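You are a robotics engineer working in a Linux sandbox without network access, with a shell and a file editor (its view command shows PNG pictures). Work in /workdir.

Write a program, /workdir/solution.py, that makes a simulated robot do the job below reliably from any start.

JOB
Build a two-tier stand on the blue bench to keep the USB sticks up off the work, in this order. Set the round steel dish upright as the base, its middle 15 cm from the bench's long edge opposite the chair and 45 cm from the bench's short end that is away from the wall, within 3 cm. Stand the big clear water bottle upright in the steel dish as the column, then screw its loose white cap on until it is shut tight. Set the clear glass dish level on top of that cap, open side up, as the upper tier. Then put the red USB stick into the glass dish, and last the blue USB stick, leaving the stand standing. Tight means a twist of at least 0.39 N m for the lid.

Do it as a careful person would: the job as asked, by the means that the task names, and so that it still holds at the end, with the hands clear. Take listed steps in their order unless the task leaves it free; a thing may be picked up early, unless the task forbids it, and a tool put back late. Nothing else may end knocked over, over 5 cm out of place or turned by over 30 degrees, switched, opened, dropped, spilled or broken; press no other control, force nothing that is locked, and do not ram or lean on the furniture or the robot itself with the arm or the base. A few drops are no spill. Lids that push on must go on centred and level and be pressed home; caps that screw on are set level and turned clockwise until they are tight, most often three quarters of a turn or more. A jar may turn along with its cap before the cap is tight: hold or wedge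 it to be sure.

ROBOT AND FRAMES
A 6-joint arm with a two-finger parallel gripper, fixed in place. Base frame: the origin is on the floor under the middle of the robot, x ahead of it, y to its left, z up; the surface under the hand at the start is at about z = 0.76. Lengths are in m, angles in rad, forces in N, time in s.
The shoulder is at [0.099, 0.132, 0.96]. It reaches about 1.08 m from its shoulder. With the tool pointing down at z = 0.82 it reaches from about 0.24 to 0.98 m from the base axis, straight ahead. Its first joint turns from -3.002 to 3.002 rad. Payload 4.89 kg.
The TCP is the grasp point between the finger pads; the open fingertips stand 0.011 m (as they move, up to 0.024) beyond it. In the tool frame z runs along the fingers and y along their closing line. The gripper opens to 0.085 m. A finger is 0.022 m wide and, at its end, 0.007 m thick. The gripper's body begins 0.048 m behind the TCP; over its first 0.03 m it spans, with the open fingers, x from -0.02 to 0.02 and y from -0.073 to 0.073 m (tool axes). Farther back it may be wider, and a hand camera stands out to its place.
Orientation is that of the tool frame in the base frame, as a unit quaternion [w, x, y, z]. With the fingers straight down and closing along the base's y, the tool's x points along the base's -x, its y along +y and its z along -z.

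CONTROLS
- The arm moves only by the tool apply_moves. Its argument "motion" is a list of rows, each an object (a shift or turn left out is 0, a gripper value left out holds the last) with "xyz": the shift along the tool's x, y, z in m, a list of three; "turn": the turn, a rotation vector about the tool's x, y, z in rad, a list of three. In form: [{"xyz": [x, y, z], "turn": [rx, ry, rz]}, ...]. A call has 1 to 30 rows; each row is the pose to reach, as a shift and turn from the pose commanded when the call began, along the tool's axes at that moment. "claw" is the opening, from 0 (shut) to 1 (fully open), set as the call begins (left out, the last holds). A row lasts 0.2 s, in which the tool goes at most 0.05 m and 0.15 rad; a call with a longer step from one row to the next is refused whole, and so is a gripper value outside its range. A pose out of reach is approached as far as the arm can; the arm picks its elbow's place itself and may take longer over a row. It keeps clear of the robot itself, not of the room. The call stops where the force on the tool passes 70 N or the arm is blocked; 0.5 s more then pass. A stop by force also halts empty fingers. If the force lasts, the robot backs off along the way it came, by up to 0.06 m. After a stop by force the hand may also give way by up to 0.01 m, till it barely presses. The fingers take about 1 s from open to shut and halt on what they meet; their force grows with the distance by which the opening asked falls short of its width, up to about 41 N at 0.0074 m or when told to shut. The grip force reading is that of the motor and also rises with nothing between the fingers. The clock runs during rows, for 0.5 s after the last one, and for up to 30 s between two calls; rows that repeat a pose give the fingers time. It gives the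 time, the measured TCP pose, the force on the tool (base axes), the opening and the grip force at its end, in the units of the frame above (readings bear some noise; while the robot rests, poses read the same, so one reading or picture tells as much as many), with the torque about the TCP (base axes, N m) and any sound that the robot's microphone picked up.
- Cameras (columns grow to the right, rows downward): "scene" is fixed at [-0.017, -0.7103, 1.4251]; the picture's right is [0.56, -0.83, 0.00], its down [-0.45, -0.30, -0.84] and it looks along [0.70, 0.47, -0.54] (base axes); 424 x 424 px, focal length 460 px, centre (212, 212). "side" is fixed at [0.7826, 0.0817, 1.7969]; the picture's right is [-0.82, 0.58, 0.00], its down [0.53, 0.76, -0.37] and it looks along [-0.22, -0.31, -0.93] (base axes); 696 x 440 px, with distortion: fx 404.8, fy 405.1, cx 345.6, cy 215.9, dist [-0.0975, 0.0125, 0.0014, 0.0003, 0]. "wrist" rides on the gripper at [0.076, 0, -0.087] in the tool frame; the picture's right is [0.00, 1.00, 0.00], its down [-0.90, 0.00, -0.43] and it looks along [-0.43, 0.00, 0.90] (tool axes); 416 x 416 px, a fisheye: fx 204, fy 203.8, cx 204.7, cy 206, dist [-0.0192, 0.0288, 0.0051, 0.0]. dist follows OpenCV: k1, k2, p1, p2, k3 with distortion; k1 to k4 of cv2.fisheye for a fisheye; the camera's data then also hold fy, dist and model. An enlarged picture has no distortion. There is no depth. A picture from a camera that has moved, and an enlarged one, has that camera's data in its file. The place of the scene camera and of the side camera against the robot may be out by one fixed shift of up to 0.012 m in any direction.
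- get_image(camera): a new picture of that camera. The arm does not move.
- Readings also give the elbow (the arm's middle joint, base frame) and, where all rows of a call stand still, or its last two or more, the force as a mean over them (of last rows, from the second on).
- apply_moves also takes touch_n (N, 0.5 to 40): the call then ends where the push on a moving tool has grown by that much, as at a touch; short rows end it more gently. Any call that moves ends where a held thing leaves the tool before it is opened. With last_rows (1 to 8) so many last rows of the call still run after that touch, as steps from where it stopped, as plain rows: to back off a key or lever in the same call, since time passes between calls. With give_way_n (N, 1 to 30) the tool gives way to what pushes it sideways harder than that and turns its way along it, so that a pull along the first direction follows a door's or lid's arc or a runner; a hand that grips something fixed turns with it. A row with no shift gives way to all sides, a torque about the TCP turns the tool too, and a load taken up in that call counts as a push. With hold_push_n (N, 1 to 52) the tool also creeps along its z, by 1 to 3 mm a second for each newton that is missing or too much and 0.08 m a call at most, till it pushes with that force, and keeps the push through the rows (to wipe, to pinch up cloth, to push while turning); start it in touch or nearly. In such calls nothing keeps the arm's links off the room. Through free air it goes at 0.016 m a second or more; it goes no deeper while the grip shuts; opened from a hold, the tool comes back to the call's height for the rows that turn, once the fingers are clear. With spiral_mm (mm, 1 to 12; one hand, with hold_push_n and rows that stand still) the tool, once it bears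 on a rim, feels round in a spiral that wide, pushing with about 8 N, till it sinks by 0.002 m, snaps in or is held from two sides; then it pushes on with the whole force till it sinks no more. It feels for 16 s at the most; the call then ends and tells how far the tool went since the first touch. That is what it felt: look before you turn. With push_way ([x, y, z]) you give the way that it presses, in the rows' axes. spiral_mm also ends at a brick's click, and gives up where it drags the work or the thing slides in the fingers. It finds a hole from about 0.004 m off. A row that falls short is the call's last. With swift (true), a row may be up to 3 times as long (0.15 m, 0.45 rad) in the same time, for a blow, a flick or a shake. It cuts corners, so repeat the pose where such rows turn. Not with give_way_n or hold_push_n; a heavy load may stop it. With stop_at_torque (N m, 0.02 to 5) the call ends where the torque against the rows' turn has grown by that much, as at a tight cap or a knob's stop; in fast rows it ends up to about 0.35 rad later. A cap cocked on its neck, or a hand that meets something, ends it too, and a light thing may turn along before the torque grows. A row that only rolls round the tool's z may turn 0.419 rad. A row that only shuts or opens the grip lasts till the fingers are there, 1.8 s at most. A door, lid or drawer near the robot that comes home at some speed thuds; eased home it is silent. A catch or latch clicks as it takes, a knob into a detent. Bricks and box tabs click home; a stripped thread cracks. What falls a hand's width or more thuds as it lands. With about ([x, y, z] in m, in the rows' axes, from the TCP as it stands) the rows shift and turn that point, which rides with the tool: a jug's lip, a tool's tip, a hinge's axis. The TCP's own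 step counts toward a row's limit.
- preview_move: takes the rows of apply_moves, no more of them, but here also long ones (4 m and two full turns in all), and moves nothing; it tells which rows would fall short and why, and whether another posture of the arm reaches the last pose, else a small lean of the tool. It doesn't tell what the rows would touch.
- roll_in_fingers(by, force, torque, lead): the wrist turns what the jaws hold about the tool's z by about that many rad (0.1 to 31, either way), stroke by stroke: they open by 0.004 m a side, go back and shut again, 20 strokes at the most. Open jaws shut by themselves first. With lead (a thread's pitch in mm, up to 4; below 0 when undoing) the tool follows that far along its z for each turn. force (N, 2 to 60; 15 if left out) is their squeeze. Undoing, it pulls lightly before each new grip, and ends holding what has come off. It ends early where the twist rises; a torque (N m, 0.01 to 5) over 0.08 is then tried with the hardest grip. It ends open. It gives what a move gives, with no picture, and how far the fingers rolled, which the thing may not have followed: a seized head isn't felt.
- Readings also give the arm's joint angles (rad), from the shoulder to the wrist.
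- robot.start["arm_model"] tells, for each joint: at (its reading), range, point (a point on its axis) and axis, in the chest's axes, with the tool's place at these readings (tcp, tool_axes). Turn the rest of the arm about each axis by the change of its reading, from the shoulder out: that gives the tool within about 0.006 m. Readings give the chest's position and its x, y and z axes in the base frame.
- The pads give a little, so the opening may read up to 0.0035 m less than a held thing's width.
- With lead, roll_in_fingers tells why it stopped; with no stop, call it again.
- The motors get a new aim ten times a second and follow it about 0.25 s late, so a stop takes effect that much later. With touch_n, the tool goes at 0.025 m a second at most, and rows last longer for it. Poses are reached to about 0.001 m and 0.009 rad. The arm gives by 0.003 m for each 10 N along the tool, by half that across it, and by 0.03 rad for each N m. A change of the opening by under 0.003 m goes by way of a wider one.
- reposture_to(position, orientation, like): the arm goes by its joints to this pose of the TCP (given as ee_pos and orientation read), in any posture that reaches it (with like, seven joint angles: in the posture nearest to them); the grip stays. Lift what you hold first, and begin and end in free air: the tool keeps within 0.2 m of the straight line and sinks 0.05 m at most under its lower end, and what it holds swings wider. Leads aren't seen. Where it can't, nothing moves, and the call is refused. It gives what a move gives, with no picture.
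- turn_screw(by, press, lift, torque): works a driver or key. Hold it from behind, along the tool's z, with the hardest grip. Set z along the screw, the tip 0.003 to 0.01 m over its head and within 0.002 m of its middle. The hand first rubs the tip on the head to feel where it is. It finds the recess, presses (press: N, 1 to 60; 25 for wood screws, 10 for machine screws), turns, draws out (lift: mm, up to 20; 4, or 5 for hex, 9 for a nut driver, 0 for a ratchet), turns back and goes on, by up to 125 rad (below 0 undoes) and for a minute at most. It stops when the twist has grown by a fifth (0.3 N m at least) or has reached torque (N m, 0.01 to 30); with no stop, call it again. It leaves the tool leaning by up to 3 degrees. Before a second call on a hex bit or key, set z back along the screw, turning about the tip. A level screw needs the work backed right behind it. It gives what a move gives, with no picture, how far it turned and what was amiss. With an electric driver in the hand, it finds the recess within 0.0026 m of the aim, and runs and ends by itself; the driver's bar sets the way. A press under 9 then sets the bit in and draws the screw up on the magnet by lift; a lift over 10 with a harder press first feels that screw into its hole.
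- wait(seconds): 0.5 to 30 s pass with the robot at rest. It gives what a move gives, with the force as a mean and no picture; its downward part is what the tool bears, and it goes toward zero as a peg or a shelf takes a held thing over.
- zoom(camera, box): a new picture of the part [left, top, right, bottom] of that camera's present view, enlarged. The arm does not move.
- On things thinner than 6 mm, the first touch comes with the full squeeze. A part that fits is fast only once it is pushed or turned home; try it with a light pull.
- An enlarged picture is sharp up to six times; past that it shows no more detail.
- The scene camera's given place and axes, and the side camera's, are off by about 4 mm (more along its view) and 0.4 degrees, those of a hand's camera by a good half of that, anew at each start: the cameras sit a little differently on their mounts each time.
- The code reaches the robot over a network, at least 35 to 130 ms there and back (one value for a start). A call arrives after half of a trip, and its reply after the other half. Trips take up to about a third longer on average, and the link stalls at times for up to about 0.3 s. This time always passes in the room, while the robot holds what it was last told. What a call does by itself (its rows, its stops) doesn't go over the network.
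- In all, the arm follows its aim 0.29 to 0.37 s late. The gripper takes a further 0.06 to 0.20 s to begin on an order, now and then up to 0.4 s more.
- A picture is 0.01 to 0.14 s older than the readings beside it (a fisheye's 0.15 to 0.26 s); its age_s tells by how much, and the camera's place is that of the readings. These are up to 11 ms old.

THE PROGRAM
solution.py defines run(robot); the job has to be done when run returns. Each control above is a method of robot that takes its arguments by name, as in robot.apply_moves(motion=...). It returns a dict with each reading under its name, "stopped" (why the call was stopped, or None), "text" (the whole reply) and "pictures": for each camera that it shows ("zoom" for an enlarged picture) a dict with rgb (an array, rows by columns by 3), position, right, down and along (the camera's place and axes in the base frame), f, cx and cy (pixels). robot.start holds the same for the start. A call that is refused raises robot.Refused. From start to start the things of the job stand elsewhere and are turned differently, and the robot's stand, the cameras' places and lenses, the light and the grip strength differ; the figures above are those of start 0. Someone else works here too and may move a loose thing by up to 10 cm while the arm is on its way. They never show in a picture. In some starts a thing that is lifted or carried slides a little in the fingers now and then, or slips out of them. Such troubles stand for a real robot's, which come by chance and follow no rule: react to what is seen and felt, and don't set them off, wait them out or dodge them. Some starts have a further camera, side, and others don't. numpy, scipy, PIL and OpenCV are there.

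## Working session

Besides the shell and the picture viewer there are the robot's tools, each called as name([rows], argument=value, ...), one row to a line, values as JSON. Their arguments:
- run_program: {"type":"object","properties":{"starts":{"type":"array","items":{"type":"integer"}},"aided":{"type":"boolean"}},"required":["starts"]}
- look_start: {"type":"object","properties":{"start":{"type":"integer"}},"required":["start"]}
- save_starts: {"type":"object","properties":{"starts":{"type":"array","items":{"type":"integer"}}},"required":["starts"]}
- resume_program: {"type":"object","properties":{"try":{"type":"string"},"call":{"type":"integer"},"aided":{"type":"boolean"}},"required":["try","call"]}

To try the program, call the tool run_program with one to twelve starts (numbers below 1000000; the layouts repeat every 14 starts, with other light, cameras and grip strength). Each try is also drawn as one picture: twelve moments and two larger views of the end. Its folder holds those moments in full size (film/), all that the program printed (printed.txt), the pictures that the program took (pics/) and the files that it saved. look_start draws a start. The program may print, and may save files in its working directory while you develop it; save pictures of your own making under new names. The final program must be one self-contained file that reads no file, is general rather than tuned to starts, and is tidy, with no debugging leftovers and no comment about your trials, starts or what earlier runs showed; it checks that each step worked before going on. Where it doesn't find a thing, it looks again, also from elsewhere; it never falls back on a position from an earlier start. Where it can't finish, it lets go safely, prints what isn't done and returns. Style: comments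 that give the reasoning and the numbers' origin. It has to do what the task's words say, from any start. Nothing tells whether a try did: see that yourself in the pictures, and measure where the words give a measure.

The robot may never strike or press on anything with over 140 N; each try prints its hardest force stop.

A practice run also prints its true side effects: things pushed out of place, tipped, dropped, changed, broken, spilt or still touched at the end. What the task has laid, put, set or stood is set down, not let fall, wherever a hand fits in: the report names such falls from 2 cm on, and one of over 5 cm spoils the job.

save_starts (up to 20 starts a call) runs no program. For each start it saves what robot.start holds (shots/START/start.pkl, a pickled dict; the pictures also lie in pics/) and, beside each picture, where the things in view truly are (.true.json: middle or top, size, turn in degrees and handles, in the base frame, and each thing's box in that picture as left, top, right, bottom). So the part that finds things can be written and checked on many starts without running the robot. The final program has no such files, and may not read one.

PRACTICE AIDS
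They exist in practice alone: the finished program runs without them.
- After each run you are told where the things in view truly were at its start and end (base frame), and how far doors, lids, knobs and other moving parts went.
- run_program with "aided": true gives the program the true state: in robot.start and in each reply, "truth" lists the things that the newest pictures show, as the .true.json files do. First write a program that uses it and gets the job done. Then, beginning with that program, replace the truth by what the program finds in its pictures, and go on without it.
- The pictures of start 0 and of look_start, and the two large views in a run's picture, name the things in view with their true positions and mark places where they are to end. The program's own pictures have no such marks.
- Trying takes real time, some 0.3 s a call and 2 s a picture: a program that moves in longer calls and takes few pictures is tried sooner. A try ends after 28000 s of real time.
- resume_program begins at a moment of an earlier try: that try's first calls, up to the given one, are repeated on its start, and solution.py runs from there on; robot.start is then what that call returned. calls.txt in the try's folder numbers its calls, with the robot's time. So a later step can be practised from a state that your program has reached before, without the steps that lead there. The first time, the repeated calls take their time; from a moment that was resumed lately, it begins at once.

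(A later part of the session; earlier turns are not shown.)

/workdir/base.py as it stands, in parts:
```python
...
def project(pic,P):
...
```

run_program(starts=[0,1,2,3,4,5,6,7,8,9,10,11], aided=true)

```text
start 0: the program ran to its end; ended at 99 s after 72 calls; force stops 0; side effects: none; picture: runs/009_start0/film.png
truly, at the start (base frame, m): steel parts dish middle [0.713, -0.139, 0.768], turned -83.0 degrees; bare bench strip top [0.69, -0.6, 0.76], turned 90.0 degrees; distilled water bottle middle [0.764, 0.024, 0.854], turned -66.0 degrees; glass dish middle [0.616, -0.594, 0.775], turned -82.0 degrees; lid middle [0.67, 0.17, 0.768], turned 90.0 degrees; usb stick middle [0.682, 0.089, 0.764], turned -91.0 degrees; usb stick middle [0.79, -0.262, 0.764], turned 78.0 degrees
truly, at the end (base frame, m): steel parts dish middle [0.713, -0.139, 0.768], turned -83.0 degrees; bare bench strip top [0.69, -0.6, 0.76], turned 90.0 degrees; distilled water bottle middle [0.764, 0.024, 0.854], turned -66.0 degrees; glass dish middle [0.616, -0.594, 0.775], turned -82.0 degrees; lid middle [0.67, 0.17, 0.768], turned 90.0 degrees; usb stick middle [0.682, 0.089, 0.764], turned -91.0 degrees; usb stick middle [0.79, -0.262, 0.764], turned 78.0 degrees; lid middle [0.87, -0.335, 0.878], turned 100.0 degrees; alcohol bottle middle [0.87, -0.335, 0.821], turned 100.0 degrees; battery tester middle [0.925, -0.15, 0.767], turned 90.0 degrees; flux tin lid middle [0.915, -0.42, 0.776], turned 90.0 degrees; lid middle [0.87, -0.52, 0.856], turned 90.0 degrees; flux tin middle [0.915, -0.42, 0.768], turned 90.0 degrees; battery test button middle [0.959, -0.119, 0.775], slid to -0.0 (shut 0.0, open 0.002); suction cup middle [1.042, -0.303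, 0.781], turned 120.0 degrees; frame glue bottle middle [0.87, -0.52, 0.811], turned 90.0 degrees
truly, parts that move: soldering station dial turns from 0 (shut) to 240 (open) degrees: 0 at the start, 0 to 0 on the way, 0 at the end; battery test button slides from 0 (shut) to 2 (open) mm: -0 at the start, -0 to -0 on the way, -0 at the end; straight tweezers leg turns from 0 (shut) to 2 (open) degrees: -0 at the start, -0 to -0 on the way, -0 at the end

start 1: the program ran to its end; ended at 127 s after 107 calls; force stops 0; side effects: none; picture: runs/009_start1/film.png
truly, at the start (base frame, m): steel parts dish middle [0.736, -0.241, 0.768], turned -86.0 degrees; bare bench strip top [0.74, -0.65, 0.76], turned 90.0 degrees; distilled water bottle middle [0.765, -0.048, 0.854], turned -165.0 degrees; glass dish middle [0.658, -0.651, 0.775], turned 55.0 degrees; lid middle [0.72, 0.12, 0.768], turned 90.0 degrees; usb stick middle [0.653, 0.148, 0.764], turned 92.0 degrees; usb stick middle [0.768, -0.375, 0.764], turned 162.0 degrees
truly, at the end (base frame, m): steel parts dish middle [0.736, -0.241, 0.768], turned -86.0 degrees; bare bench strip top [0.74, -0.65, 0.76], turned 90.0 degrees; distilled water bottle middle [0.765, -0.048, 0.854], turned -165.0 degrees; glass dish middle [0.658, -0.651, 0.775], turned 55.0 degrees; lid middle [0.72, 0.12, 0.768], turned 90.0 degrees; usb stick middle [0.653, 0.148, 0.764], turned 92.0 degrees; usb stick middle [0.768, -0.375, 0.764], turned 162.0 degrees; lid middle [0.92, -0.385, 0.878], turned 100.0 degrees; alcohol bottle middle [0.92, -0.385, 0.821], turned 100.0 degrees; lid middle [0.92, -0.57, 0.856], turned 90.0 degrees; flux tin lid middle [0.965, -0.47, 0.776], turned 90.0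 degrees; frame glue bottle middle [0.92, -0.57, 0.811], turned 90.0 degrees; flux tin middle [0.965, -0.47, 0.768], turned 90.0 degrees; battery tester middle [0.975, -0.2, 0.767], turned 90.0 degrees; nylon spudger middle [1.027, -0.53, 0.762], turned 92.0 degrees; battery test button middle [1.009, -0.169, 0.775], slid to -0.0 (shut 0.0, open 0.002)
truly, parts that move: soldering station dial turns from 0 (shut) to 240 (open) degrees: 0 at the start, 0 to 0 on the way, 0 at the end; battery test button slides from 0 (shut) to 2 (open) mm: -0 at the start, -0 to -0 on the way, -0 at the end; straight tweezers leg turns from 0 (shut) to 2 (open) degrees: -0 at the start, -0 to -0 on the way, -0 at the end

start 2: the program ran to its end; ended at 111 s after 93 calls; force stops 0; side effects: none; picture: runs/009_start2/film.png
truly, at the start (base frame, m): steel parts dish middle [0.754, -0.15, 0.768], turned -166.0 degrees; bare bench strip top [0.74, -0.55, 0.76], turned 90.0 degrees; distilled water bottle middle [0.732, 0.083, 0.854], turned 102.0 degrees; glass dish middle [0.753, -0.595, 0.775], turned -179.0 degrees; lid middle [0.72, 0.22, 0.768], turned 90.0 degrees; usb stick middle [0.631, -0.007, 0.764], turned -42.0 degrees; usb stick middle [0.801, -0.281, 0.764], turned 57.0 degrees
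truly, at the end (base frame, m): steel parts dish middle [0.754, -0.15, 0.768], turned -166.0 degrees; bare bench strip top [0.74, -0.55, 0.76], turned 90.0 degrees; distilled water bottle middle [0.732, 0.083, 0.854], turned 102.0 degrees; glass dish middle [0.753, -0.595, 0.775], turned -179.0 degrees; lid middle [0.72, 0.22, 0.768], turned 90.0 degrees; usb stick middle [0.631, -0.007, 0.764], turned -42.0 degrees; usb stick middle [0.801, -0.281, 0.764], turned 57.0 degrees; lid middle [0.92, -0.285, 0.878], turned 100.0 degrees; alcohol bottle middle [0.92, -0.285, 0.821], turned 100.0 degrees; lid middle [0.92, -0.47, 0.856], turned 90.0 degrees; flux tin lid middle [0.965, -0.37, 0.776], turned 90.0 degrees; frame glue bottle middle [0.92, -0.47, 0.811], turned 90.0 degrees; battery tester middle [0.975, -0.1, 0.767], turned 90.0 degrees; nylon spudger middle [1.027, -0.43, 0.762], turned 92.0 degrees; speaker module middle [1.072, -0.335, 0.765], turned 80.0 degrees; suction cup middle [1.092, -0.253, 0.781], turned 120.0 degrees
truly, parts that move: soldering station dial turns from 0 (shut) to 240 (open) degrees: 0 at the start, 0 to 0 on the way, 0 at the end; battery test button slides from 0 (shut) to 2 (open) mm: -0 at the start, -0 to -0 on the way, -0 at the end; soldering station power switch turns from -12 (shut) to 12 (open) degrees: -12 at the start, -12 to -12 on the way, -12 at the end; straight tweezers leg turns from 0 (shut) to 2 (open) degrees: -0 at the start, -0 to -0 on the way, -0 at the end

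start 3: the program ran to its end; ended at 146 s after 130 calls; force stops 0; side effects: none; picture: runs/009_start3/film.png
truly, at the start (base frame, m): steel parts dish middle [0.881, -0.128, 0.768], turned -165.0 degrees; bare bench strip top [0.79, -0.6, 0.76], turned 90.0 degrees; distilled water bottle middle [0.871, 0.114, 0.854], turned -161.0 degrees; glass dish middle [0.811, -0.583, 0.775], turned 172.0 degrees; lid middle [0.77, 0.17, 0.768], turned 90.0 degrees; usb stick middle [0.719, -0.108, 0.764], turned 70.0 degrees; usb stick middle [0.896, -0.255, 0.764], turned 85.0 degrees
truly, at the end (base frame, m): steel parts dish middle [0.881, -0.128, 0.768], turned -165.0 degrees; bare bench strip top [0.79, -0.6, 0.76], turned 90.0 degrees; distilled water bottle middle [0.871, 0.114, 0.854], turned -161.0 degrees; glass dish middle [0.811, -0.583, 0.775], turned 172.0 degrees; lid middle [0.77, 0.17, 0.768], turned 90.0 degrees; usb stick middle [0.719, -0.108, 0.764], turned 70.0 degrees; usb stick middle [0.896, -0.255, 0.764], turned 85.0 degrees; lid middle [0.97, -0.335, 0.878], turned 100.0 degrees; alcohol bottle middle [0.97, -0.335, 0.821], turned 100.0 degrees; battery tester middle [1.025, -0.15, 0.767], turned 90.0 degrees; battery test button middle [1.059, -0.119, 0.775], slid to -0.0 (shut 0.0, open 0.002); flux tin lid middle [1.015, -0.42, 0.776], turned 90.0 degrees; lid middle [0.97, -0.52, 0.856], turned 90.0 degrees; solder reel middle [0.98, -0.02, 0.772], turned 90.0 degrees; suction cup middle [1.142, -0.303, 0.781], turned 120.0 degrees; frame glue bottle middle [0.97, -0.52, 0.811], turned 90.0 degrees
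truly, parts that move: soldering station dial turns from 0 (shut) to 240 (open) degrees: 0 at the start, 0 to 0 on the way, 0 at the end; battery test button slides from 0 (shut) to 2 (open) mm: -0 at the start, -0 to -0 on the way, -0 at the end; soldering station power switch turns from -12 (shut) to 12 (open) degrees: -12 at the start, -12 to -12 on the way, -12 at the end; straight tweezers leg turns from 0 (shut) to 2 (open) degrees: -0 at the start, -0 to -0 on the way, -0 at the end

start 4: the program ran to its end; ended at 137 s after 124 calls; force stops 0; side effects: none; picture: runs/009_start4/film.png
truly, at the start (base frame, m): steel parts dish middle [0.742, -0.086, 0.768], turned 48.0 degrees; bare bench strip top [0.79, -0.6, 0.76], turned 90.0 degrees; distilled water bottle middle [0.693, 0.098, 0.854], turned -71.0 degrees; glass dish middle [0.823, -0.626, 0.775], turned -104.0 degrees; lid middle [0.77, 0.17, 0.768], turned 90.0 degrees; usb stick middle [0.691, 0.246, 0.764], turned 82.0 degrees; usb stick middle [0.829, -0.342, 0.764], turned -8.0 degrees
truly, at the end (base frame, m): steel parts dish middle [0.742, -0.086, 0.768], turned 48.0 degrees; bare bench strip top [0.79, -0.6, 0.76], turned 90.0 degrees; distilled water bottle middle [0.693, 0.098, 0.854], turned -71.0 degrees; glass dish middle [0.823, -0.626, 0.775], turned -104.0 degrees; lid middle [0.77, 0.17, 0.768], turned 90.0 degrees; usb stick middle [0.691, 0.246, 0.764], turned 82.0 degrees; usb stick middle [0.829, -0.342, 0.764], turned -8.0 degrees; lid middle [0.97, -0.335, 0.878], turned 100.0 degrees; alcohol bottle middle [0.97, -0.335, 0.821], turned 100.0 degrees; lid middle [0.97, -0.52, 0.856], turned 90.0 degrees; frame glue bottle middle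 [0.97, -0.52, 0.811], turned 90.0 degrees; flux tin lid middle [1.015, -0.42, 0.776], turned 90.0 degrees; battery tester middle [1.025, -0.15, 0.767], turned 90.0 degrees; nylon spudger middle [1.077, -0.48, 0.762], turned 92.0 degrees; speaker module middle [1.122, -0.385, 0.765], turned 80.0 degrees; suction cup middle [1.142, -0.303, 0.781], turned 120.0 degrees
truly, parts that move: soldering station dial turns from 0 (shut) to 240 (open) degrees: 0 at the start, 0 to 0 on the way, 0 at the end; battery test button slides from 0 (shut) to 2 (open) mm: -0 at the start, -0 to -0 on the way, -0 at the end; soldering station power switch turns from -12 (shut) to 12 (open) degrees: -12 at the start, -12 to -12 on the way, -12 at the end; straight tweezers leg turns from 0 (shut) to 2 (open) degrees: -0 at the start, -0 to -0 on the way, -0 at the end

start 5: the program ran to its end; ended at 146 s after 129 calls; force stops 0; side effects: none; picture: runs/009_start5/film.png
truly, at the start (base frame, m): steel parts dish middle [0.693, -0.499, 0.768], turned 177.0 degrees; bare bench strip top [0.79, -0.65, 0.76], turned 90.0 degrees; distilled water bottle middle [0.872, -0.032, 0.854], turned 166.0 degrees; glass dish middle [0.785, -0.637, 0.775], turned 81.0 degrees; lid middle [0.77, 0.12, 0.768], turned 90.0 degrees; usb stick middle [0.744, -0.031, 0.764], turned 79.0 degrees; usb stick middle [0.883, -0.174, 0.764], turned 96.0 degrees
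truly, at the end (base frame, m): steel parts dish middle [0.693, -0.499, 0.768], turned 177.0 degrees; bare bench strip top [0.79, -0.65, 0.76], turned 90.0 degrees; distilled water bottle middle [0.872, -0.032, 0.854], turned 166.0 degrees; glass dish middle [0.785, -0.637, 0.775], turned 81.0 degrees; lid middle [0.77, 0.12, 0.768], turned 90.0 degrees; usb stick middle [0.744, -0.031, 0.764], turned 79.0 degrees; usb stick middle [0.883, -0.174, 0.764], turned 96.0 degrees; lid middle [0.97, -0.385, 0.878], turned 100.0 degrees; solder reel middle [0.98, -0.07, 0.772], turned 90.0 degrees; battery tester middle [1.025, -0.2, 0.767], turned 90.0 degrees; battery test button middle [1.059, -0.169, 0.775], slid to -0.0 (shut 0.0, open 0.002); alcohol bottle middle [0.97, -0.385, 0.821], turned 100.0 degrees; soldering station plug middle [0.975, 0.06, 0.794], turned 90.0 degrees; soldering iron rest middle [1.155, -0.085, 0.784], turned 90.0 degrees; soldering iron middle [1.155, -0.085, 0.796], turned 90.0 degrees; soldering station cord middle [1.058, 0.059, 0.781]
truly, parts that move: soldering station dial turns from 0 (shut) to 240 (open) degrees: 0 at the start, 0 to 0 on the way, 0 at the end; battery test button slides from 0 (shut) to 2 (open) mm: -0 at the start, -0 to -0 on the way, -0 at the end; soldering station power switch turns from -12 (shut) to 12 (open) degrees: -12 at the start, -12 to -12 on the way, -12 at the end; straight tweezers leg turns from 0 (shut) to 2 (open) degrees: -0 at the start, -0 to -0 on the way, -0 at the end

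start 6: the program ran to its end; ended at 98 s after 72 calls; force stops 0; side effects: none; picture: runs/009_start6/film.png
truly, at the start (base frame, m): steel parts dish middle [0.697, -0.175, 0.768], turned 111.0 degrees; bare bench strip top [0.74, -0.55, 0.76], turned 90.0 degrees; distilled water bottle middle [0.84, 0.08, 0.854], turned 17.0 degrees; glass dish middle [0.678, -0.388, 0.775], turned -20.0 degrees; lid middle [0.72, 0.22, 0.768], turned 90.0 degrees; usb stick middle [0.764, 0.206, 0.764], turned 78.0 degrees; usb stick middle [0.853, -0.187, 0.764], turned 1.0 degrees
truly, at the end (base frame, m): steel parts dish middle [0.697, -0.175, 0.768], turned 111.0 degrees; bare bench strip top [0.74, -0.55, 0.76], turned 90.0 degrees; distilled water bottle middle [0.84, 0.08, 0.854], turned 17.0 degrees; glass dish middle [0.678, -0.388, 0.775], turned -20.0 degrees; lid middle [0.72, 0.22, 0.768], turned 90.0 degrees; usb stick middle [0.764, 0.206, 0.764], turned 78.0 degrees; usb stick middle [0.853, -0.187, 0.764], turned 1.0 degrees; lid middle [0.92, -0.285, 0.878], turned 100.0 degrees; alcohol bottle middle [0.92, -0.285, 0.821], turned 100.0 degrees; battery tester middle [0.975, -0.1, 0.767], turned 90.0 degrees; battery test button middle [1.009, -0.069, 0.775], slid to -0.0 (shut 0.0, open 0.002); flux tin lid middle [0.965, -0.37, 0.776], turned 90.0 degrees; suction cup middle [1.092, -0.253, 0.781], turned 120.0 degrees; lid middle [0.92, -0.47, 0.856], turned 90.0 degrees; solder reel middle [0.93, 0.03, 0.772], turned 90.0 degrees; speaker module middle [1.072, -0.335, 0.765], turned 80.0 degrees
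truly, parts that move: soldering station dial turns from 0 (shut) to 240 (open) degrees: 0 at the start, 0 to 0 on the way, 0 at the end; battery test button slides from 0 (shut) to 2 (open) mm: -0 at the start, -0 to -0 on the way, -0 at the end; soldering station power switch turns from -12 (shut) to 12 (open) degrees: -12 at the start, -12 to -12 on the way, -12 at the end; straight tweezers leg turns from 0 (shut) to 2 (open) degrees: -0 at the start, -0 to -0 on the way, -0 at the end

start 7: the program ran to its end; ended at 98 s after 79 calls; force stops 0; side effects: none; picture: runs/009_start7/film.png
truly, at the start (base frame, m): steel parts dish middle [0.642, -0.335, 0.768], turned 1.0 degrees; bare bench strip top [0.74, -0.6, 0.76], turned 90.0 degrees; distilled water bottle middle [0.711, 0.013, 0.854], turned 8.0 degrees; glass dish middle [0.71, -0.458, 0.775], turned -92.0 degrees; lid middle [0.72, 0.17, 0.768], turned 90.0 degrees; usb stick middle [0.636, 0.039, 0.764], turned -72.0 degrees; usb stick middle [0.748, -0.199, 0.764], turned -129.0 degrees
truly, at the end (base frame, m): steel parts dish middle [0.642, -0.335, 0.768], turned 1.0 degrees; bare bench strip top [0.74, -0.6, 0.76], turned 90.0 degrees; distilled water bottle middle [0.711, 0.013, 0.854], turned 8.0 degrees; glass dish middle [0.71, -0.458, 0.775], turned -92.0 degrees; lid middle [0.72, 0.17, 0.768], turned 90.0 degrees; usb stick middle [0.636, 0.039, 0.764], turned -72.0 degrees; usb stick middle [0.748, -0.199, 0.764], turned -129.0 degrees; lid middle [0.92, -0.335, 0.878], turned 100.0 degrees; alcohol bottle middle [0.92, -0.335, 0.821], turned 100.0 degrees; battery tester middle [0.975, -0.15, 0.767], turned 90.0 degrees; solder reel middle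 [0.93, -0.02, 0.772], turned 90.0 degrees; battery test button middle [1.009, -0.119, 0.775], slid to -0.0 (shut 0.0, open 0.002); flux tin lid middle [0.965, -0.42, 0.776], turned 90.0 degrees; lid middle [0.92, -0.52, 0.856], turned 90.0 degrees; soldering station plug middle [0.925, 0.11, 0.794], turned 90.0 degrees; frame glue bottle middle [0.92, -0.52, 0.811], turned 90.0 degrees
truly, parts that move: soldering station dial turns from 0 (shut) to 240 (open) degrees: 0 at the start, 0 to 0 on the way, 0 at the end; battery test button slides from 0 (shut) to 2 (open) mm: -0 at the start, -0 to -0 on the way, -0 at the end; straight tweezers leg turns from 0 (shut) to 2 (open) degrees: -0 at the start, -0 to -0 on the way, -0 at the end

start 8: the program ran to its end; ended at 114 s after 93 calls; force stops 0; side effects: none; picture: runs/009_start8/film.png
truly, at the start (base frame, m): steel parts dish middle [0.792, -0.121, 0.768], turned -123.0 degrees; bare bench strip top [0.74, -0.6, 0.76], turned 90.0 degrees; distilled water bottle middle [0.824, 0.012, 0.854], turned 72.0 degrees; glass dish middle [0.688, -0.343, 0.775], turned 16.0 degrees; lid middle [0.72, 0.17, 0.768], turned 90.0 degrees; usb stick middle [0.69, 0.24, 0.764], turned 104.0 degrees; usb stick middle [0.849, -0.409, 0.764], turned -61.0 degrees; soldering station plug middle [0.925, 0.11, 0.794], turned 90.0 degrees; charging pad plug middle [0.925, 0.25, 0.794], turned 90.0 degrees
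truly, at the end (base frame, m): steel parts dish middle [0.792, -0.121, 0.768], turned -123.0 degrees; bare bench strip top [0.74, -0.6, 0.76], turned 90.0 degrees; distilled water bottle middle [0.824, 0.012, 0.854], turned 72.0 degrees; glass dish middle [0.688, -0.343, 0.775], turned 16.0 degrees; lid middle [0.72, 0.17, 0.768], turned 90.0 degrees; usb stick middle [0.69, 0.24, 0.764], turned 104.0 degrees; usb stick middle [0.849, -0.409, 0.764], turned -61.0 degrees; lid middle [0.92, -0.335, 0.878], turned 100.0 degrees; alcohol bottle middle [0.92, -0.335, 0.821], turned 100.0 degrees; lid middle [0.92, -0.52, 0.856], turned 90.0 degrees; flux tin lid middle [0.965, -0.42, 0.776], turned 90.0 degrees; frame glue bottle middle [0.92, -0.52, 0.811], turned 90.0 degrees; nylon spudger middle [1.027, -0.48, 0.762], turned 92.0 degrees; suction cup middle [1.092, -0.303, 0.781], turned 120.0 degrees; opening pick middle [1.075, -0.46, 0.763], turned 140.0 degrees; battery tester middle [0.975, -0.15, 0.767], turned 90.0 degrees
truly, parts that move: soldering station dial turns from 0 (shut) to 240 (open) degrees: 0 at the start, 0 to 0 on the way, 0 at the end; battery test button slides from 0 (shut) to 2 (open) mm: -0 at the start, -0 to -0 on the way, -0 at the end; soldering station power switch turns from -12 (shut) to 12 (open) degrees: -12 at the start, -12 to -12 on the way, -12 at the end; straight tweezers leg turns from 0 (shut) to 2 (open) degrees: -0 at the start, -0 to -0 on the way, -0 at the end

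start 9: the program ran to its end; ended at 103 s after 88 calls; force stops 0; side effects: none; picture: runs/009_start9/film.png
truly, at the start (base frame, m): steel parts dish middle [0.669, -0.365, 0.768], turned 6.0 degrees; bare bench strip top [0.74, -0.6, 0.76], turned 90.0 degrees; distilled water bottle middle [0.738, 0.011, 0.854], turned -123.0 degrees; glass dish middle [0.814, -0.645, 0.775], turned 175.0 degrees; lid middle [0.72, 0.17, 0.768], turned 90.0 degrees; usb stick middle [0.648, -0.1, 0.764], turned -72.0 degrees; usb stick middle [0.688, -0.127, 0.764], turned 92.0 degrees
truly, at the end (base frame, m): steel parts dish middle [0.669, -0.365, 0.768], turned 6.0 degrees; bare bench strip top [0.74, -0.6, 0.76], turned 90.0 degrees; distilled water bottle middle [0.738, 0.011, 0.854], turned -123.0 degrees; glass dish middle [0.814, -0.645, 0.775], turned 175.0 degrees; lid middle [0.72, 0.17, 0.768], turned 90.0 degrees; usb stick middle [0.648, -0.1, 0.764], turned -72.0 degrees; usb stick middle [0.688, -0.127, 0.764], turned 92.0 degrees; lid middle [0.92, -0.335, 0.878], turned 100.0 degrees; solder reel middle [0.93, -0.02, 0.772], turned 90.0 degrees; alcohol bottle middle [0.92, -0.335, 0.821], turned 100.0 degrees; battery tester middle [0.975, -0.15, 0.767], turned 90.0 degrees; battery test button middle [1.009, -0.119, 0.775], slid to -0.0 (shut 0.0, open 0.002); soldering station plug middle [0.925, 0.11, 0.794], turned 90.0 degrees; soldering station cord middle [1.008, 0.109, 0.781]; flux tin lid middle [0.965, -0.42, 0.776], turned 90.0 degrees; flux tin middle [0.965, -0.42, 0.768], turned 90.0 degrees
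truly, parts that move: soldering station dial turns from 0 (shut) to 240 (open) degrees: 0 at the start, 0 to 0 on the way, 0 at the end; battery test button slides from 0 (shut) to 2 (open) mm: -0 at the start, -0 to -0 on the way, -0 at the end; soldering station power switch turns from -12 (shut) to 12 (open) degrees: -12 at the start, -12 to -12 on the way, -12 at the end; straight tweezers leg turns from 0 (shut) to 2 (open) degrees: -0 at the start, -0 to -0 on the way, -0 at the end

start 10: the program ran to its end; ended at 104 s after 73 calls; force stops 0; side effects: none; picture: runs/009_start10/film.png
truly, at the start (base frame, m): steel parts dish middle [0.607, -0.27, 0.768], turned -117.0 degrees; bare bench strip top [0.69, -0.6, 0.76], turned 90.0 degrees; distilled water bottle middle [0.784, 0.223, 0.854], turned 46.0 degrees; glass dish middle [0.697, -0.54, 0.775], turned 48.0 degrees; lid middle [0.67, 0.17, 0.768], turned 90.0 degrees; usb stick middle [0.715, 0.133, 0.764], turned -91.0 degrees; usb stick middle [0.755, -0.357, 0.764], turned 144.0 degrees
truly, at the end (base frame, m): steel parts dish middle [0.607, -0.27, 0.768], turned -117.0 degrees; bare bench strip top [0.69, -0.6, 0.76], turned 90.0 degrees; distilled water bottle middle [0.784, 0.223, 0.854], turned 46.0 degrees; glass dish middle [0.697, -0.54, 0.775], turned 48.0 degrees; lid middle [0.67, 0.17, 0.768], turned 90.0 degrees; usb stick middle [0.715, 0.133, 0.764], turned -91.0 degrees; usb stick middle [0.755, -0.357, 0.764], turned 144.0 degrees; lid middle [0.87, -0.335, 0.878], turned 100.0 degrees; alcohol bottle middle [0.87, -0.335, 0.821], turned 100.0 degrees; lid middle [0.87, -0.52, 0.856], turned 90.0 degrees; frame glue bottle middle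 [0.87, -0.52, 0.811], turned 90.0 degrees; flux tin lid middle [0.915, -0.42, 0.776], turned 90.0 degrees; flux tin middle [0.915, -0.42, 0.768], turned 90.0 degrees; nylon spudger middle [0.977, -0.48, 0.762], turned 92.0 degrees; battery tester middle [0.925, -0.15, 0.767], turned 90.0 degrees; speaker module middle [1.022, -0.385, 0.765], turned 80.0 degrees
truly, parts that move: soldering station dial turns from 0 (shut) to 240 (open) degrees: 0 at the start, 0 to 0 on the way, 0 at the end; battery test button slides from 0 (shut) to 2 (open) mm: -0 at the start, -0 to -0 on the way, -0 at the end; straight tweezers leg turns from 0 (shut) to 2 (open) degrees: -0 at the start, -0 to -0 on the way, -0 at the end

start 11: the program ran to its end; ended at 108 s after 90 calls; force stops 0; side effects: none; picture: runs/009_start11/film.png
truly, at the start (base frame, m): steel parts dish middle [0.751, -0.337, 0.768], turned 85.0 degrees; bare bench strip top [0.74, -0.65, 0.76], turned 90.0 degrees; distilled water bottle middle [0.823, 0.126, 0.854], turned 138.0 degrees; glass dish middle [0.85, -0.534, 0.775], turned 4.0 degrees; lid middle [0.72, 0.12, 0.768], turned 90.0 degrees; usb stick middle [0.66, 0.111, 0.764], turned -66.0 degrees; usb stick middle [0.734, -0.236, 0.764], turned -172.0 degrees
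truly, at the end (base frame, m): steel parts dish middle [0.751, -0.337, 0.768], turned 85.0 degrees; bare bench strip top [0.74, -0.65, 0.76], turned 90.0 degrees; distilled water bottle middle [0.823, 0.126, 0.854], turned 138.0 degrees; glass dish middle [0.85, -0.534, 0.775], turned 4.0 degrees; lid middle [0.72, 0.12, 0.768], turned 90.0 degrees; usb stick middle [0.66, 0.111, 0.764], turned -66.0 degrees; usb stick middle [0.734, -0.236, 0.764], turned -172.0 degrees; lid middle [0.92, -0.385, 0.878], turned 100.0 degrees; alcohol bottle middle [0.92, -0.385, 0.821], turned 100.0 degrees; battery tester middle [0.975, -0.2, 0.767], turned 90.0 degrees; solder reel middle [0.93, -0.07, 0.772], turned 90.0 degrees; battery test button middle [1.009, -0.169, 0.775], slid to -0.0 (shut 0.0, open 0.002); flux tin lid middle [0.965, -0.47, 0.776], turned 90.0 degrees; lid middle [0.92, -0.57, 0.856], turned 90.0 degrees; soldering station plug middle [0.925, 0.06, 0.794], turned 90.0 degrees; flux tin middle [0.965, -0.47, 0.768], turned 90.0 degrees
truly, parts that move: soldering station dial turns from 0 (shut) to 240 (open) degrees: 0 at the start, 0 to 0 on the way, 0 at the end; battery test button slides from 0 (shut) to 2 (open) mm: -0 at the start, -0 to -0 on the way, -0 at the end; soldering station power switch turns from -12 (shut) to 12 (open) degrees: -12 at the start, -12 to -12 on the way, -12 at the end
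```

```bash
cd /workdir; ls runs/009_start3; cat > ds.py <<'E'
import pickle,glob,numpy as np,cv2
def load(i,run='009'): return pickle.load(open(f'runs/{run}_start{i}/data.pkl','rb'))
def mont(ims,n,path='v/a.png',scale=1):
    ims=[i if i.ndim==3 else cv2.cvtColor(np.clip(i,0,255).astype(np.uint8),cv2.COLOR_GRAY2RGB) for i in ims]
    h=max(i.shape[0] for i in ims); w=max(i.shape[1] for i in ims)
    o=[cv2.copyMakeBorder(np.clip(i,0,255).astype(np.uint8),0,h-i.shape[0],0,w-i.shape[1],0) for i in ims]
    while len(o)%n: o.append(np.zeros_like(o[0]))
    m=np.vstack([np.hstack(o[k:k+n]) for k in range(0,len(o),n)])[...,::-1]
    if scale!=1: m=cv2.resize(m,None,fx=scale,fy=scale,interpolation=cv2.INTER_AREA)
    cv2.imwrite(path,m)
E
python3 -c "
from ds import *
D=load(3)
for e in D['pics']:
    if e['tag']!='plain': print(e['tag'],e['p'],round(np.hypot(e['p'][0]-.06,e['p'][1]),3),e['R'][:,2].round(2),e['pic']['f'],e['pic']['rgb'].shape)
D=load(11)
mont([e['pic']['rgb'] for e in D['pics'] if e['tag']!='plain'][:20],5,scale=.8)
"
```

```text
calls.txt
data.pkl
film
film.png
pics
printed.txt
solution.py
survey [0.8626 0.2483 1.097 ] 0.84 [ 0.02  0.01 -1.  ] 237.9 (416, 416, 3)
survey [0.8756 0.0491 1.1001] 0.817 [ 0.  0. -1.] 237.3 (416, 416, 3)
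survey [ 0.8761 -0.1504  1.0991] 0.83 [-0. -0. -1.] 238.5 (416, 416, 3)
survey [ 0.8673 -0.2461  1.0955] 0.844 [ 0.03 -0.01 -1.  ] 162.3 (416, 416, 3)
survey [ 0.8585 -0.3065  1.0904] 0.855 [ 0.06 -0.02 -1.  ] 182.6 (416, 416, 3)
survey [ 0.8511 -0.3493  1.087 ] 0.865 [ 0.08 -0.03 -1.  ] 185.5 (416, 416, 3)
ring [0.9078 0.1135 1.0589] 0.855 [ 0.01  0.   -1.  ] 1037.0 (416, 416, 3)
ring [0.8705 0.1136 0.9855] 0.818 [ 0.  0. -1.] 826.5 (416, 416, 3)
ring [0.8959 0.1039 0.9913] 0.842 [ 0.    0.39 -0.92] 777.7 (416, 416, 3)
ring [0.8705 0.1138 0.9852] 0.818 [-0.  0. -1.] 817.3 (416, 416, 3)
ring [0.8622 0.0757 1.0595] 0.806 [ 0.  0. -1.] 1033.8 (416, 416, 3)
ring [0.8712 0.1139 0.9849] 0.819 [ 0.  0. -1.] 816.3 (416, 416, 3)
ring [0.8856 0.1147 0.9946] 0.834 [ 0.   -0.39 -0.92] 780.6 (416, 416, 3)
steel parts dish [ 0.9196 -0.1274  1.009 ] 0.869 [-0. -0. -1.] 547.3 (416, 416, 3)
glass dish [ 0.8587 -0.3979  1.0077] 0.892 [ 0.06 -0.03 -1.  ] 514.9 (416, 416, 3)
glass dish [ 0.8176 -0.5192  0.9013] 0.918 [ 0.05 -0.02 -1.  ] 710.7 (416, 416, 3)
lid [0.8101 0.1695 1.0109] 0.769 [-0.    0.01 -1.  ] 993.3 (416, 416, 3)
u0 [ 0.7584 -0.1076  1.011 ] 0.707 [ 0. -0. -1.] 782.4 (416, 416, 3)
u0 [ 0.7178 -0.1094  0.8551] 0.667 [-0.01 -0.   -1.  ] 765.1 (416, 416, 3)
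u1 [ 0.9068 -0.2397  1.0185] 0.88 [ 0.03 -0.01 -1.  ] 842.3 (416, 416, 3)
```

View /workdir/v/a.png

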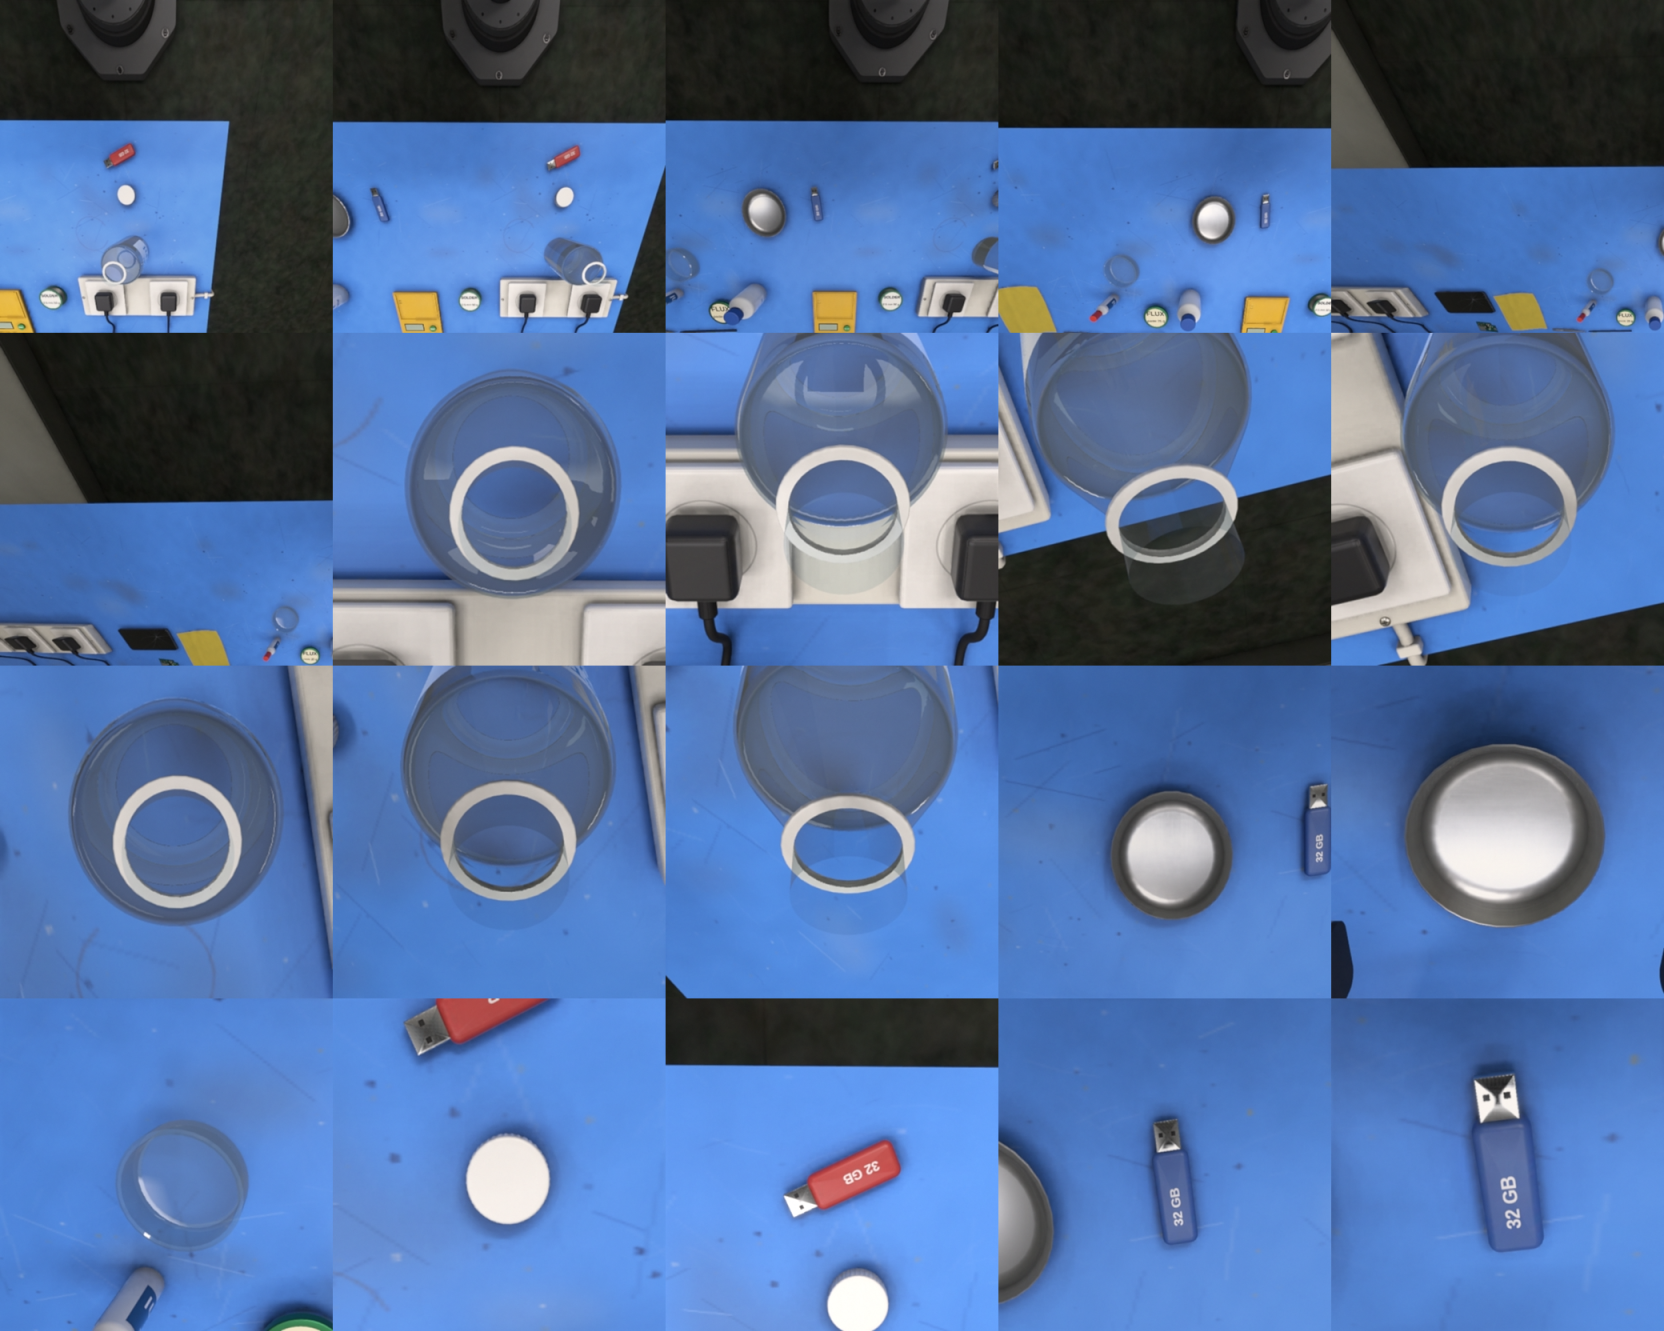

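```bash
cd /workdir; cat > t2.py <<'E'
from ds import *
from base import *
from scipy.optimize import least_squares
from scipy.ndimage import map_coordinates
def ortho(pic,c,half,z,res):
    n=int(round(half/res)); a=np.arange(-n,n+1)*res
    X,Y=np.meshgrid(c[0]+a,c[1]+a,indexing='ij')
    u=project(pic,np.c_[X.ravel(),Y.ravel(),np.full(X.size,z)]).reshape(*X.shape,2).astype(np.float32)
    return cv2.remap(pic['rgb'].astype(np.float32),u[...,0]-.5,u[...,1]-.5,cv2.INTER_LINEAR)
if __name__=='__main__':
    # radial profiles in near-vertical views
    import sys
    ims=[]
    for i in (0,7,11,4):
        D=load(i); T=D['T']
        for tag,z,half in [('ring',.93,.04),('steel parts dish',.777,.05),('glass dish',.79,.05),('lid',.776,.025),('u0',.769,.04),('u1',.769,.04)]:
            e=[e for e in D['pics'] if e['tag']==tag][0]
            c=T[tag if tag!='ring' else 'distilled water bottle']['centre']
            ims.append(ortho(e['pic'],c,half,z,half/135))
    mont(ims,6)
E
python3 t2.py
```

```text
(no output)
```

View /workdir/v/a.png

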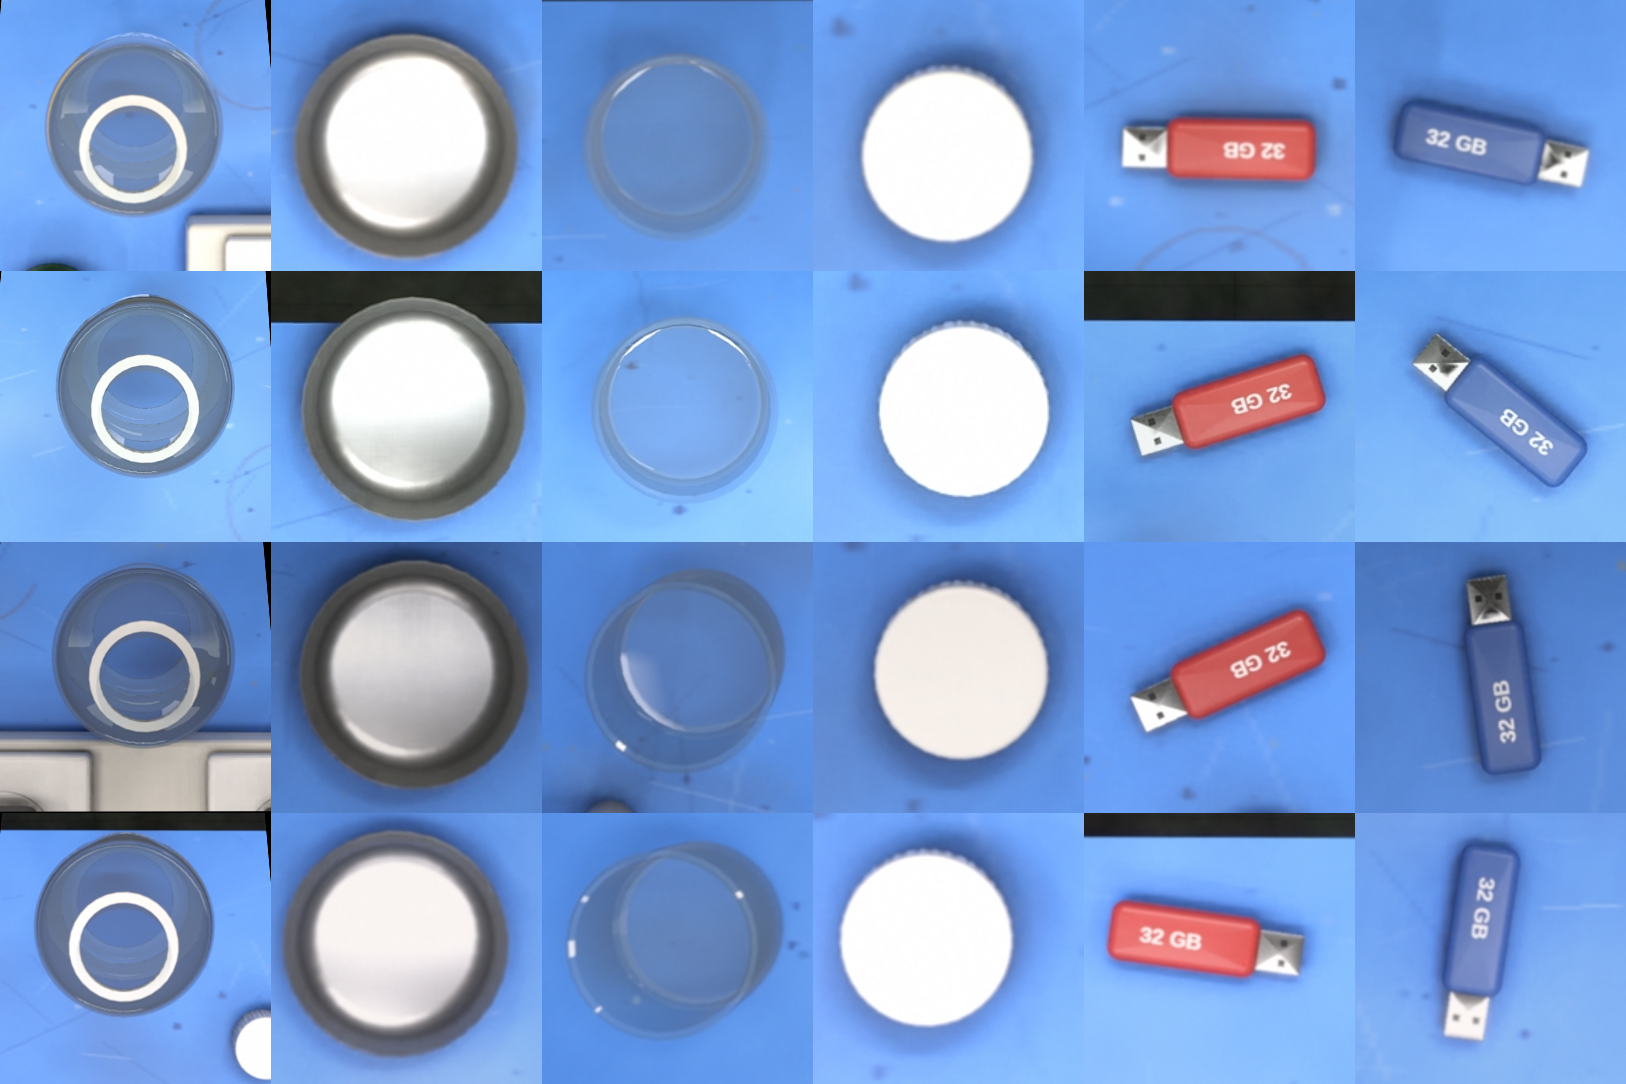

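```bash
cd /workdir; cat > t3.py <<'E'
from t2 import *
np.set_printoptions(linewidth=200,precision=2,suppress=True)
for i in range(12):
    D=load(i); T=D['T']; out=[]
    def col(tag,z,pts,name=None):
        e=[e for e in D['pics'] if e['tag']==tag][0]; t=T[name or tag]; c=np.array(t['centre'])
        P=np.c_[np.array(pts)+c[:2],np.full(len(pts),z)]; u=project(e['pic'],P).astype(int).clip(0,415)
        im=e['pic']['rgb']; v=np.median(im[u[:,1],u[:,0]],0)
        f=im.reshape(-1,3).astype(float); m=(f[:,2]-f[:,0]>.3*f[:,2])&(f[:,2]>120); b=np.median(f[m],0)
        return v.astype(int),b.astype(int)
    g=np.array([(a,b) for a in np.linspace(-1,1,9) for b in np.linspace(-1,1,9)])
    a=np.linspace(0,6.28,30); ci=np.c_[np.cos(a),np.sin(a)]
    v,b=col('u1',.769,g*.005); s=f'{i} bench{b} blue{v}'
    v,b=col('u0',.769,g*.005); s+=f' red{v}'
    v,b=col('lid',.776,g*.005); s+=f' cap{v} b{b}'
    v,b=col(S:='steel parts dish',.777,ci*.037); s+=f' wall{v}'
    v,b=col('glass dish',.79,g*.01); s+=f' glass{v} b{b}'
    im=[e for e in D['pics'] if e['tag']=='glass dish'][0]['pic']['rgb'].astype(np.float32)
    s+=f' noise{np.median(np.abs(im-cv2.GaussianBlur(im,(0,0),1.5)))*1.48:.1f}'
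    print(s)
ims=[]
for i in range(12):
    D=load(i); e=[e for e in D['pics'] if e['tag']=='glass dish'][-1]
    im=ortho(e['pic'],D['T']['glass dish']['centre'],.055,.79,.0004); ims.append((im-np.median(im,(0,1)))*2.5+128)
mont(ims,6)
E
python3 t3.py
```

```text
0 bench[ 99 153 235] blue[ 98 121 176] red[211 101  96] cap[255 255 255] b[110 168 253] wall[105 104 101] glass[102 140 197] b[ 99 150 231] noise0.8
1 bench[ 91 141 213] blue[ 99 121 164] red[179  98  94] cap[234 235 228] b[ 95 146 221] wall[74 76 75] glass[ 90 128 185] b[ 88 138 215] noise0.8
2 bench[107 159 240] blue[117 136 185] red[227 119 113] cap[255 250 244] b[104 156 234] wall[85 87 95] glass[ 93 129 183] b[ 82 132 208] noise0.7
3 bench[110 160 245] blue[120 137 191] red[221 111 108] cap[237 224 216] b[ 93 135 207] wall[86 83 83] glass[ 90 121 175] b[ 81 129 207] noise0.7
4 bench[116 165 242] blue[122 140 198] red[235 108 107] cap[255 255 255] b[125 179 255] wall[ 96 101 117] glass[ 99 132 187] b[ 89 144 230] noise0.7
5 bench[107 155 226] blue[107 124 169] red[218 114 103] cap[242 233 217] b[100 143 208] wall[86 83 77] glass[ 97 131 179] b[ 92 139 208] noise0.8
6 bench[ 84 136 206] blue[ 87 107 150] red[183  88  82] cap[246 241 226] b[ 92 145 218] wall[74 78 82] glass[ 95 133 185] b[ 90 139 213] noise0.9
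7 bench[116 175 248] blue[109 140 197] red[213 108 104] cap[255 255 255] b[126 187 255] wall[ 99 103 101] glass[125 175 244] b[116 173 254] noise0.8
8 bench[ 90 142 221] blue[ 93 115 167] red[210 101  95] cap[245 243 236] b[ 98 151 230] wall[79 83 86] glass[100 140 197] b[ 93 142 219] noise0.8
9 bench[120 180 254] blue[120 148 213] red[215 116 116] cap[249 248 248] b[109 166 246] wall[78 84 89] glass[100 149 224] b[ 96 158 249] noise0.8
10 bench[ 88 139 218] blue[ 97 119 166] red[210 108 108] cap[248 250 246] b[ 97 155 240] wall[80 84 86] glass[ 98 142 205] b[ 87 139 220] noise0.8
11 bench[ 79 123 197] blue[ 82 101 150] red[206  99  97] cap[244 238 233] b[ 94 145 227] wall[70 70 69] glass[ 90 126 188] b[ 82 132 213] noise0.8
```

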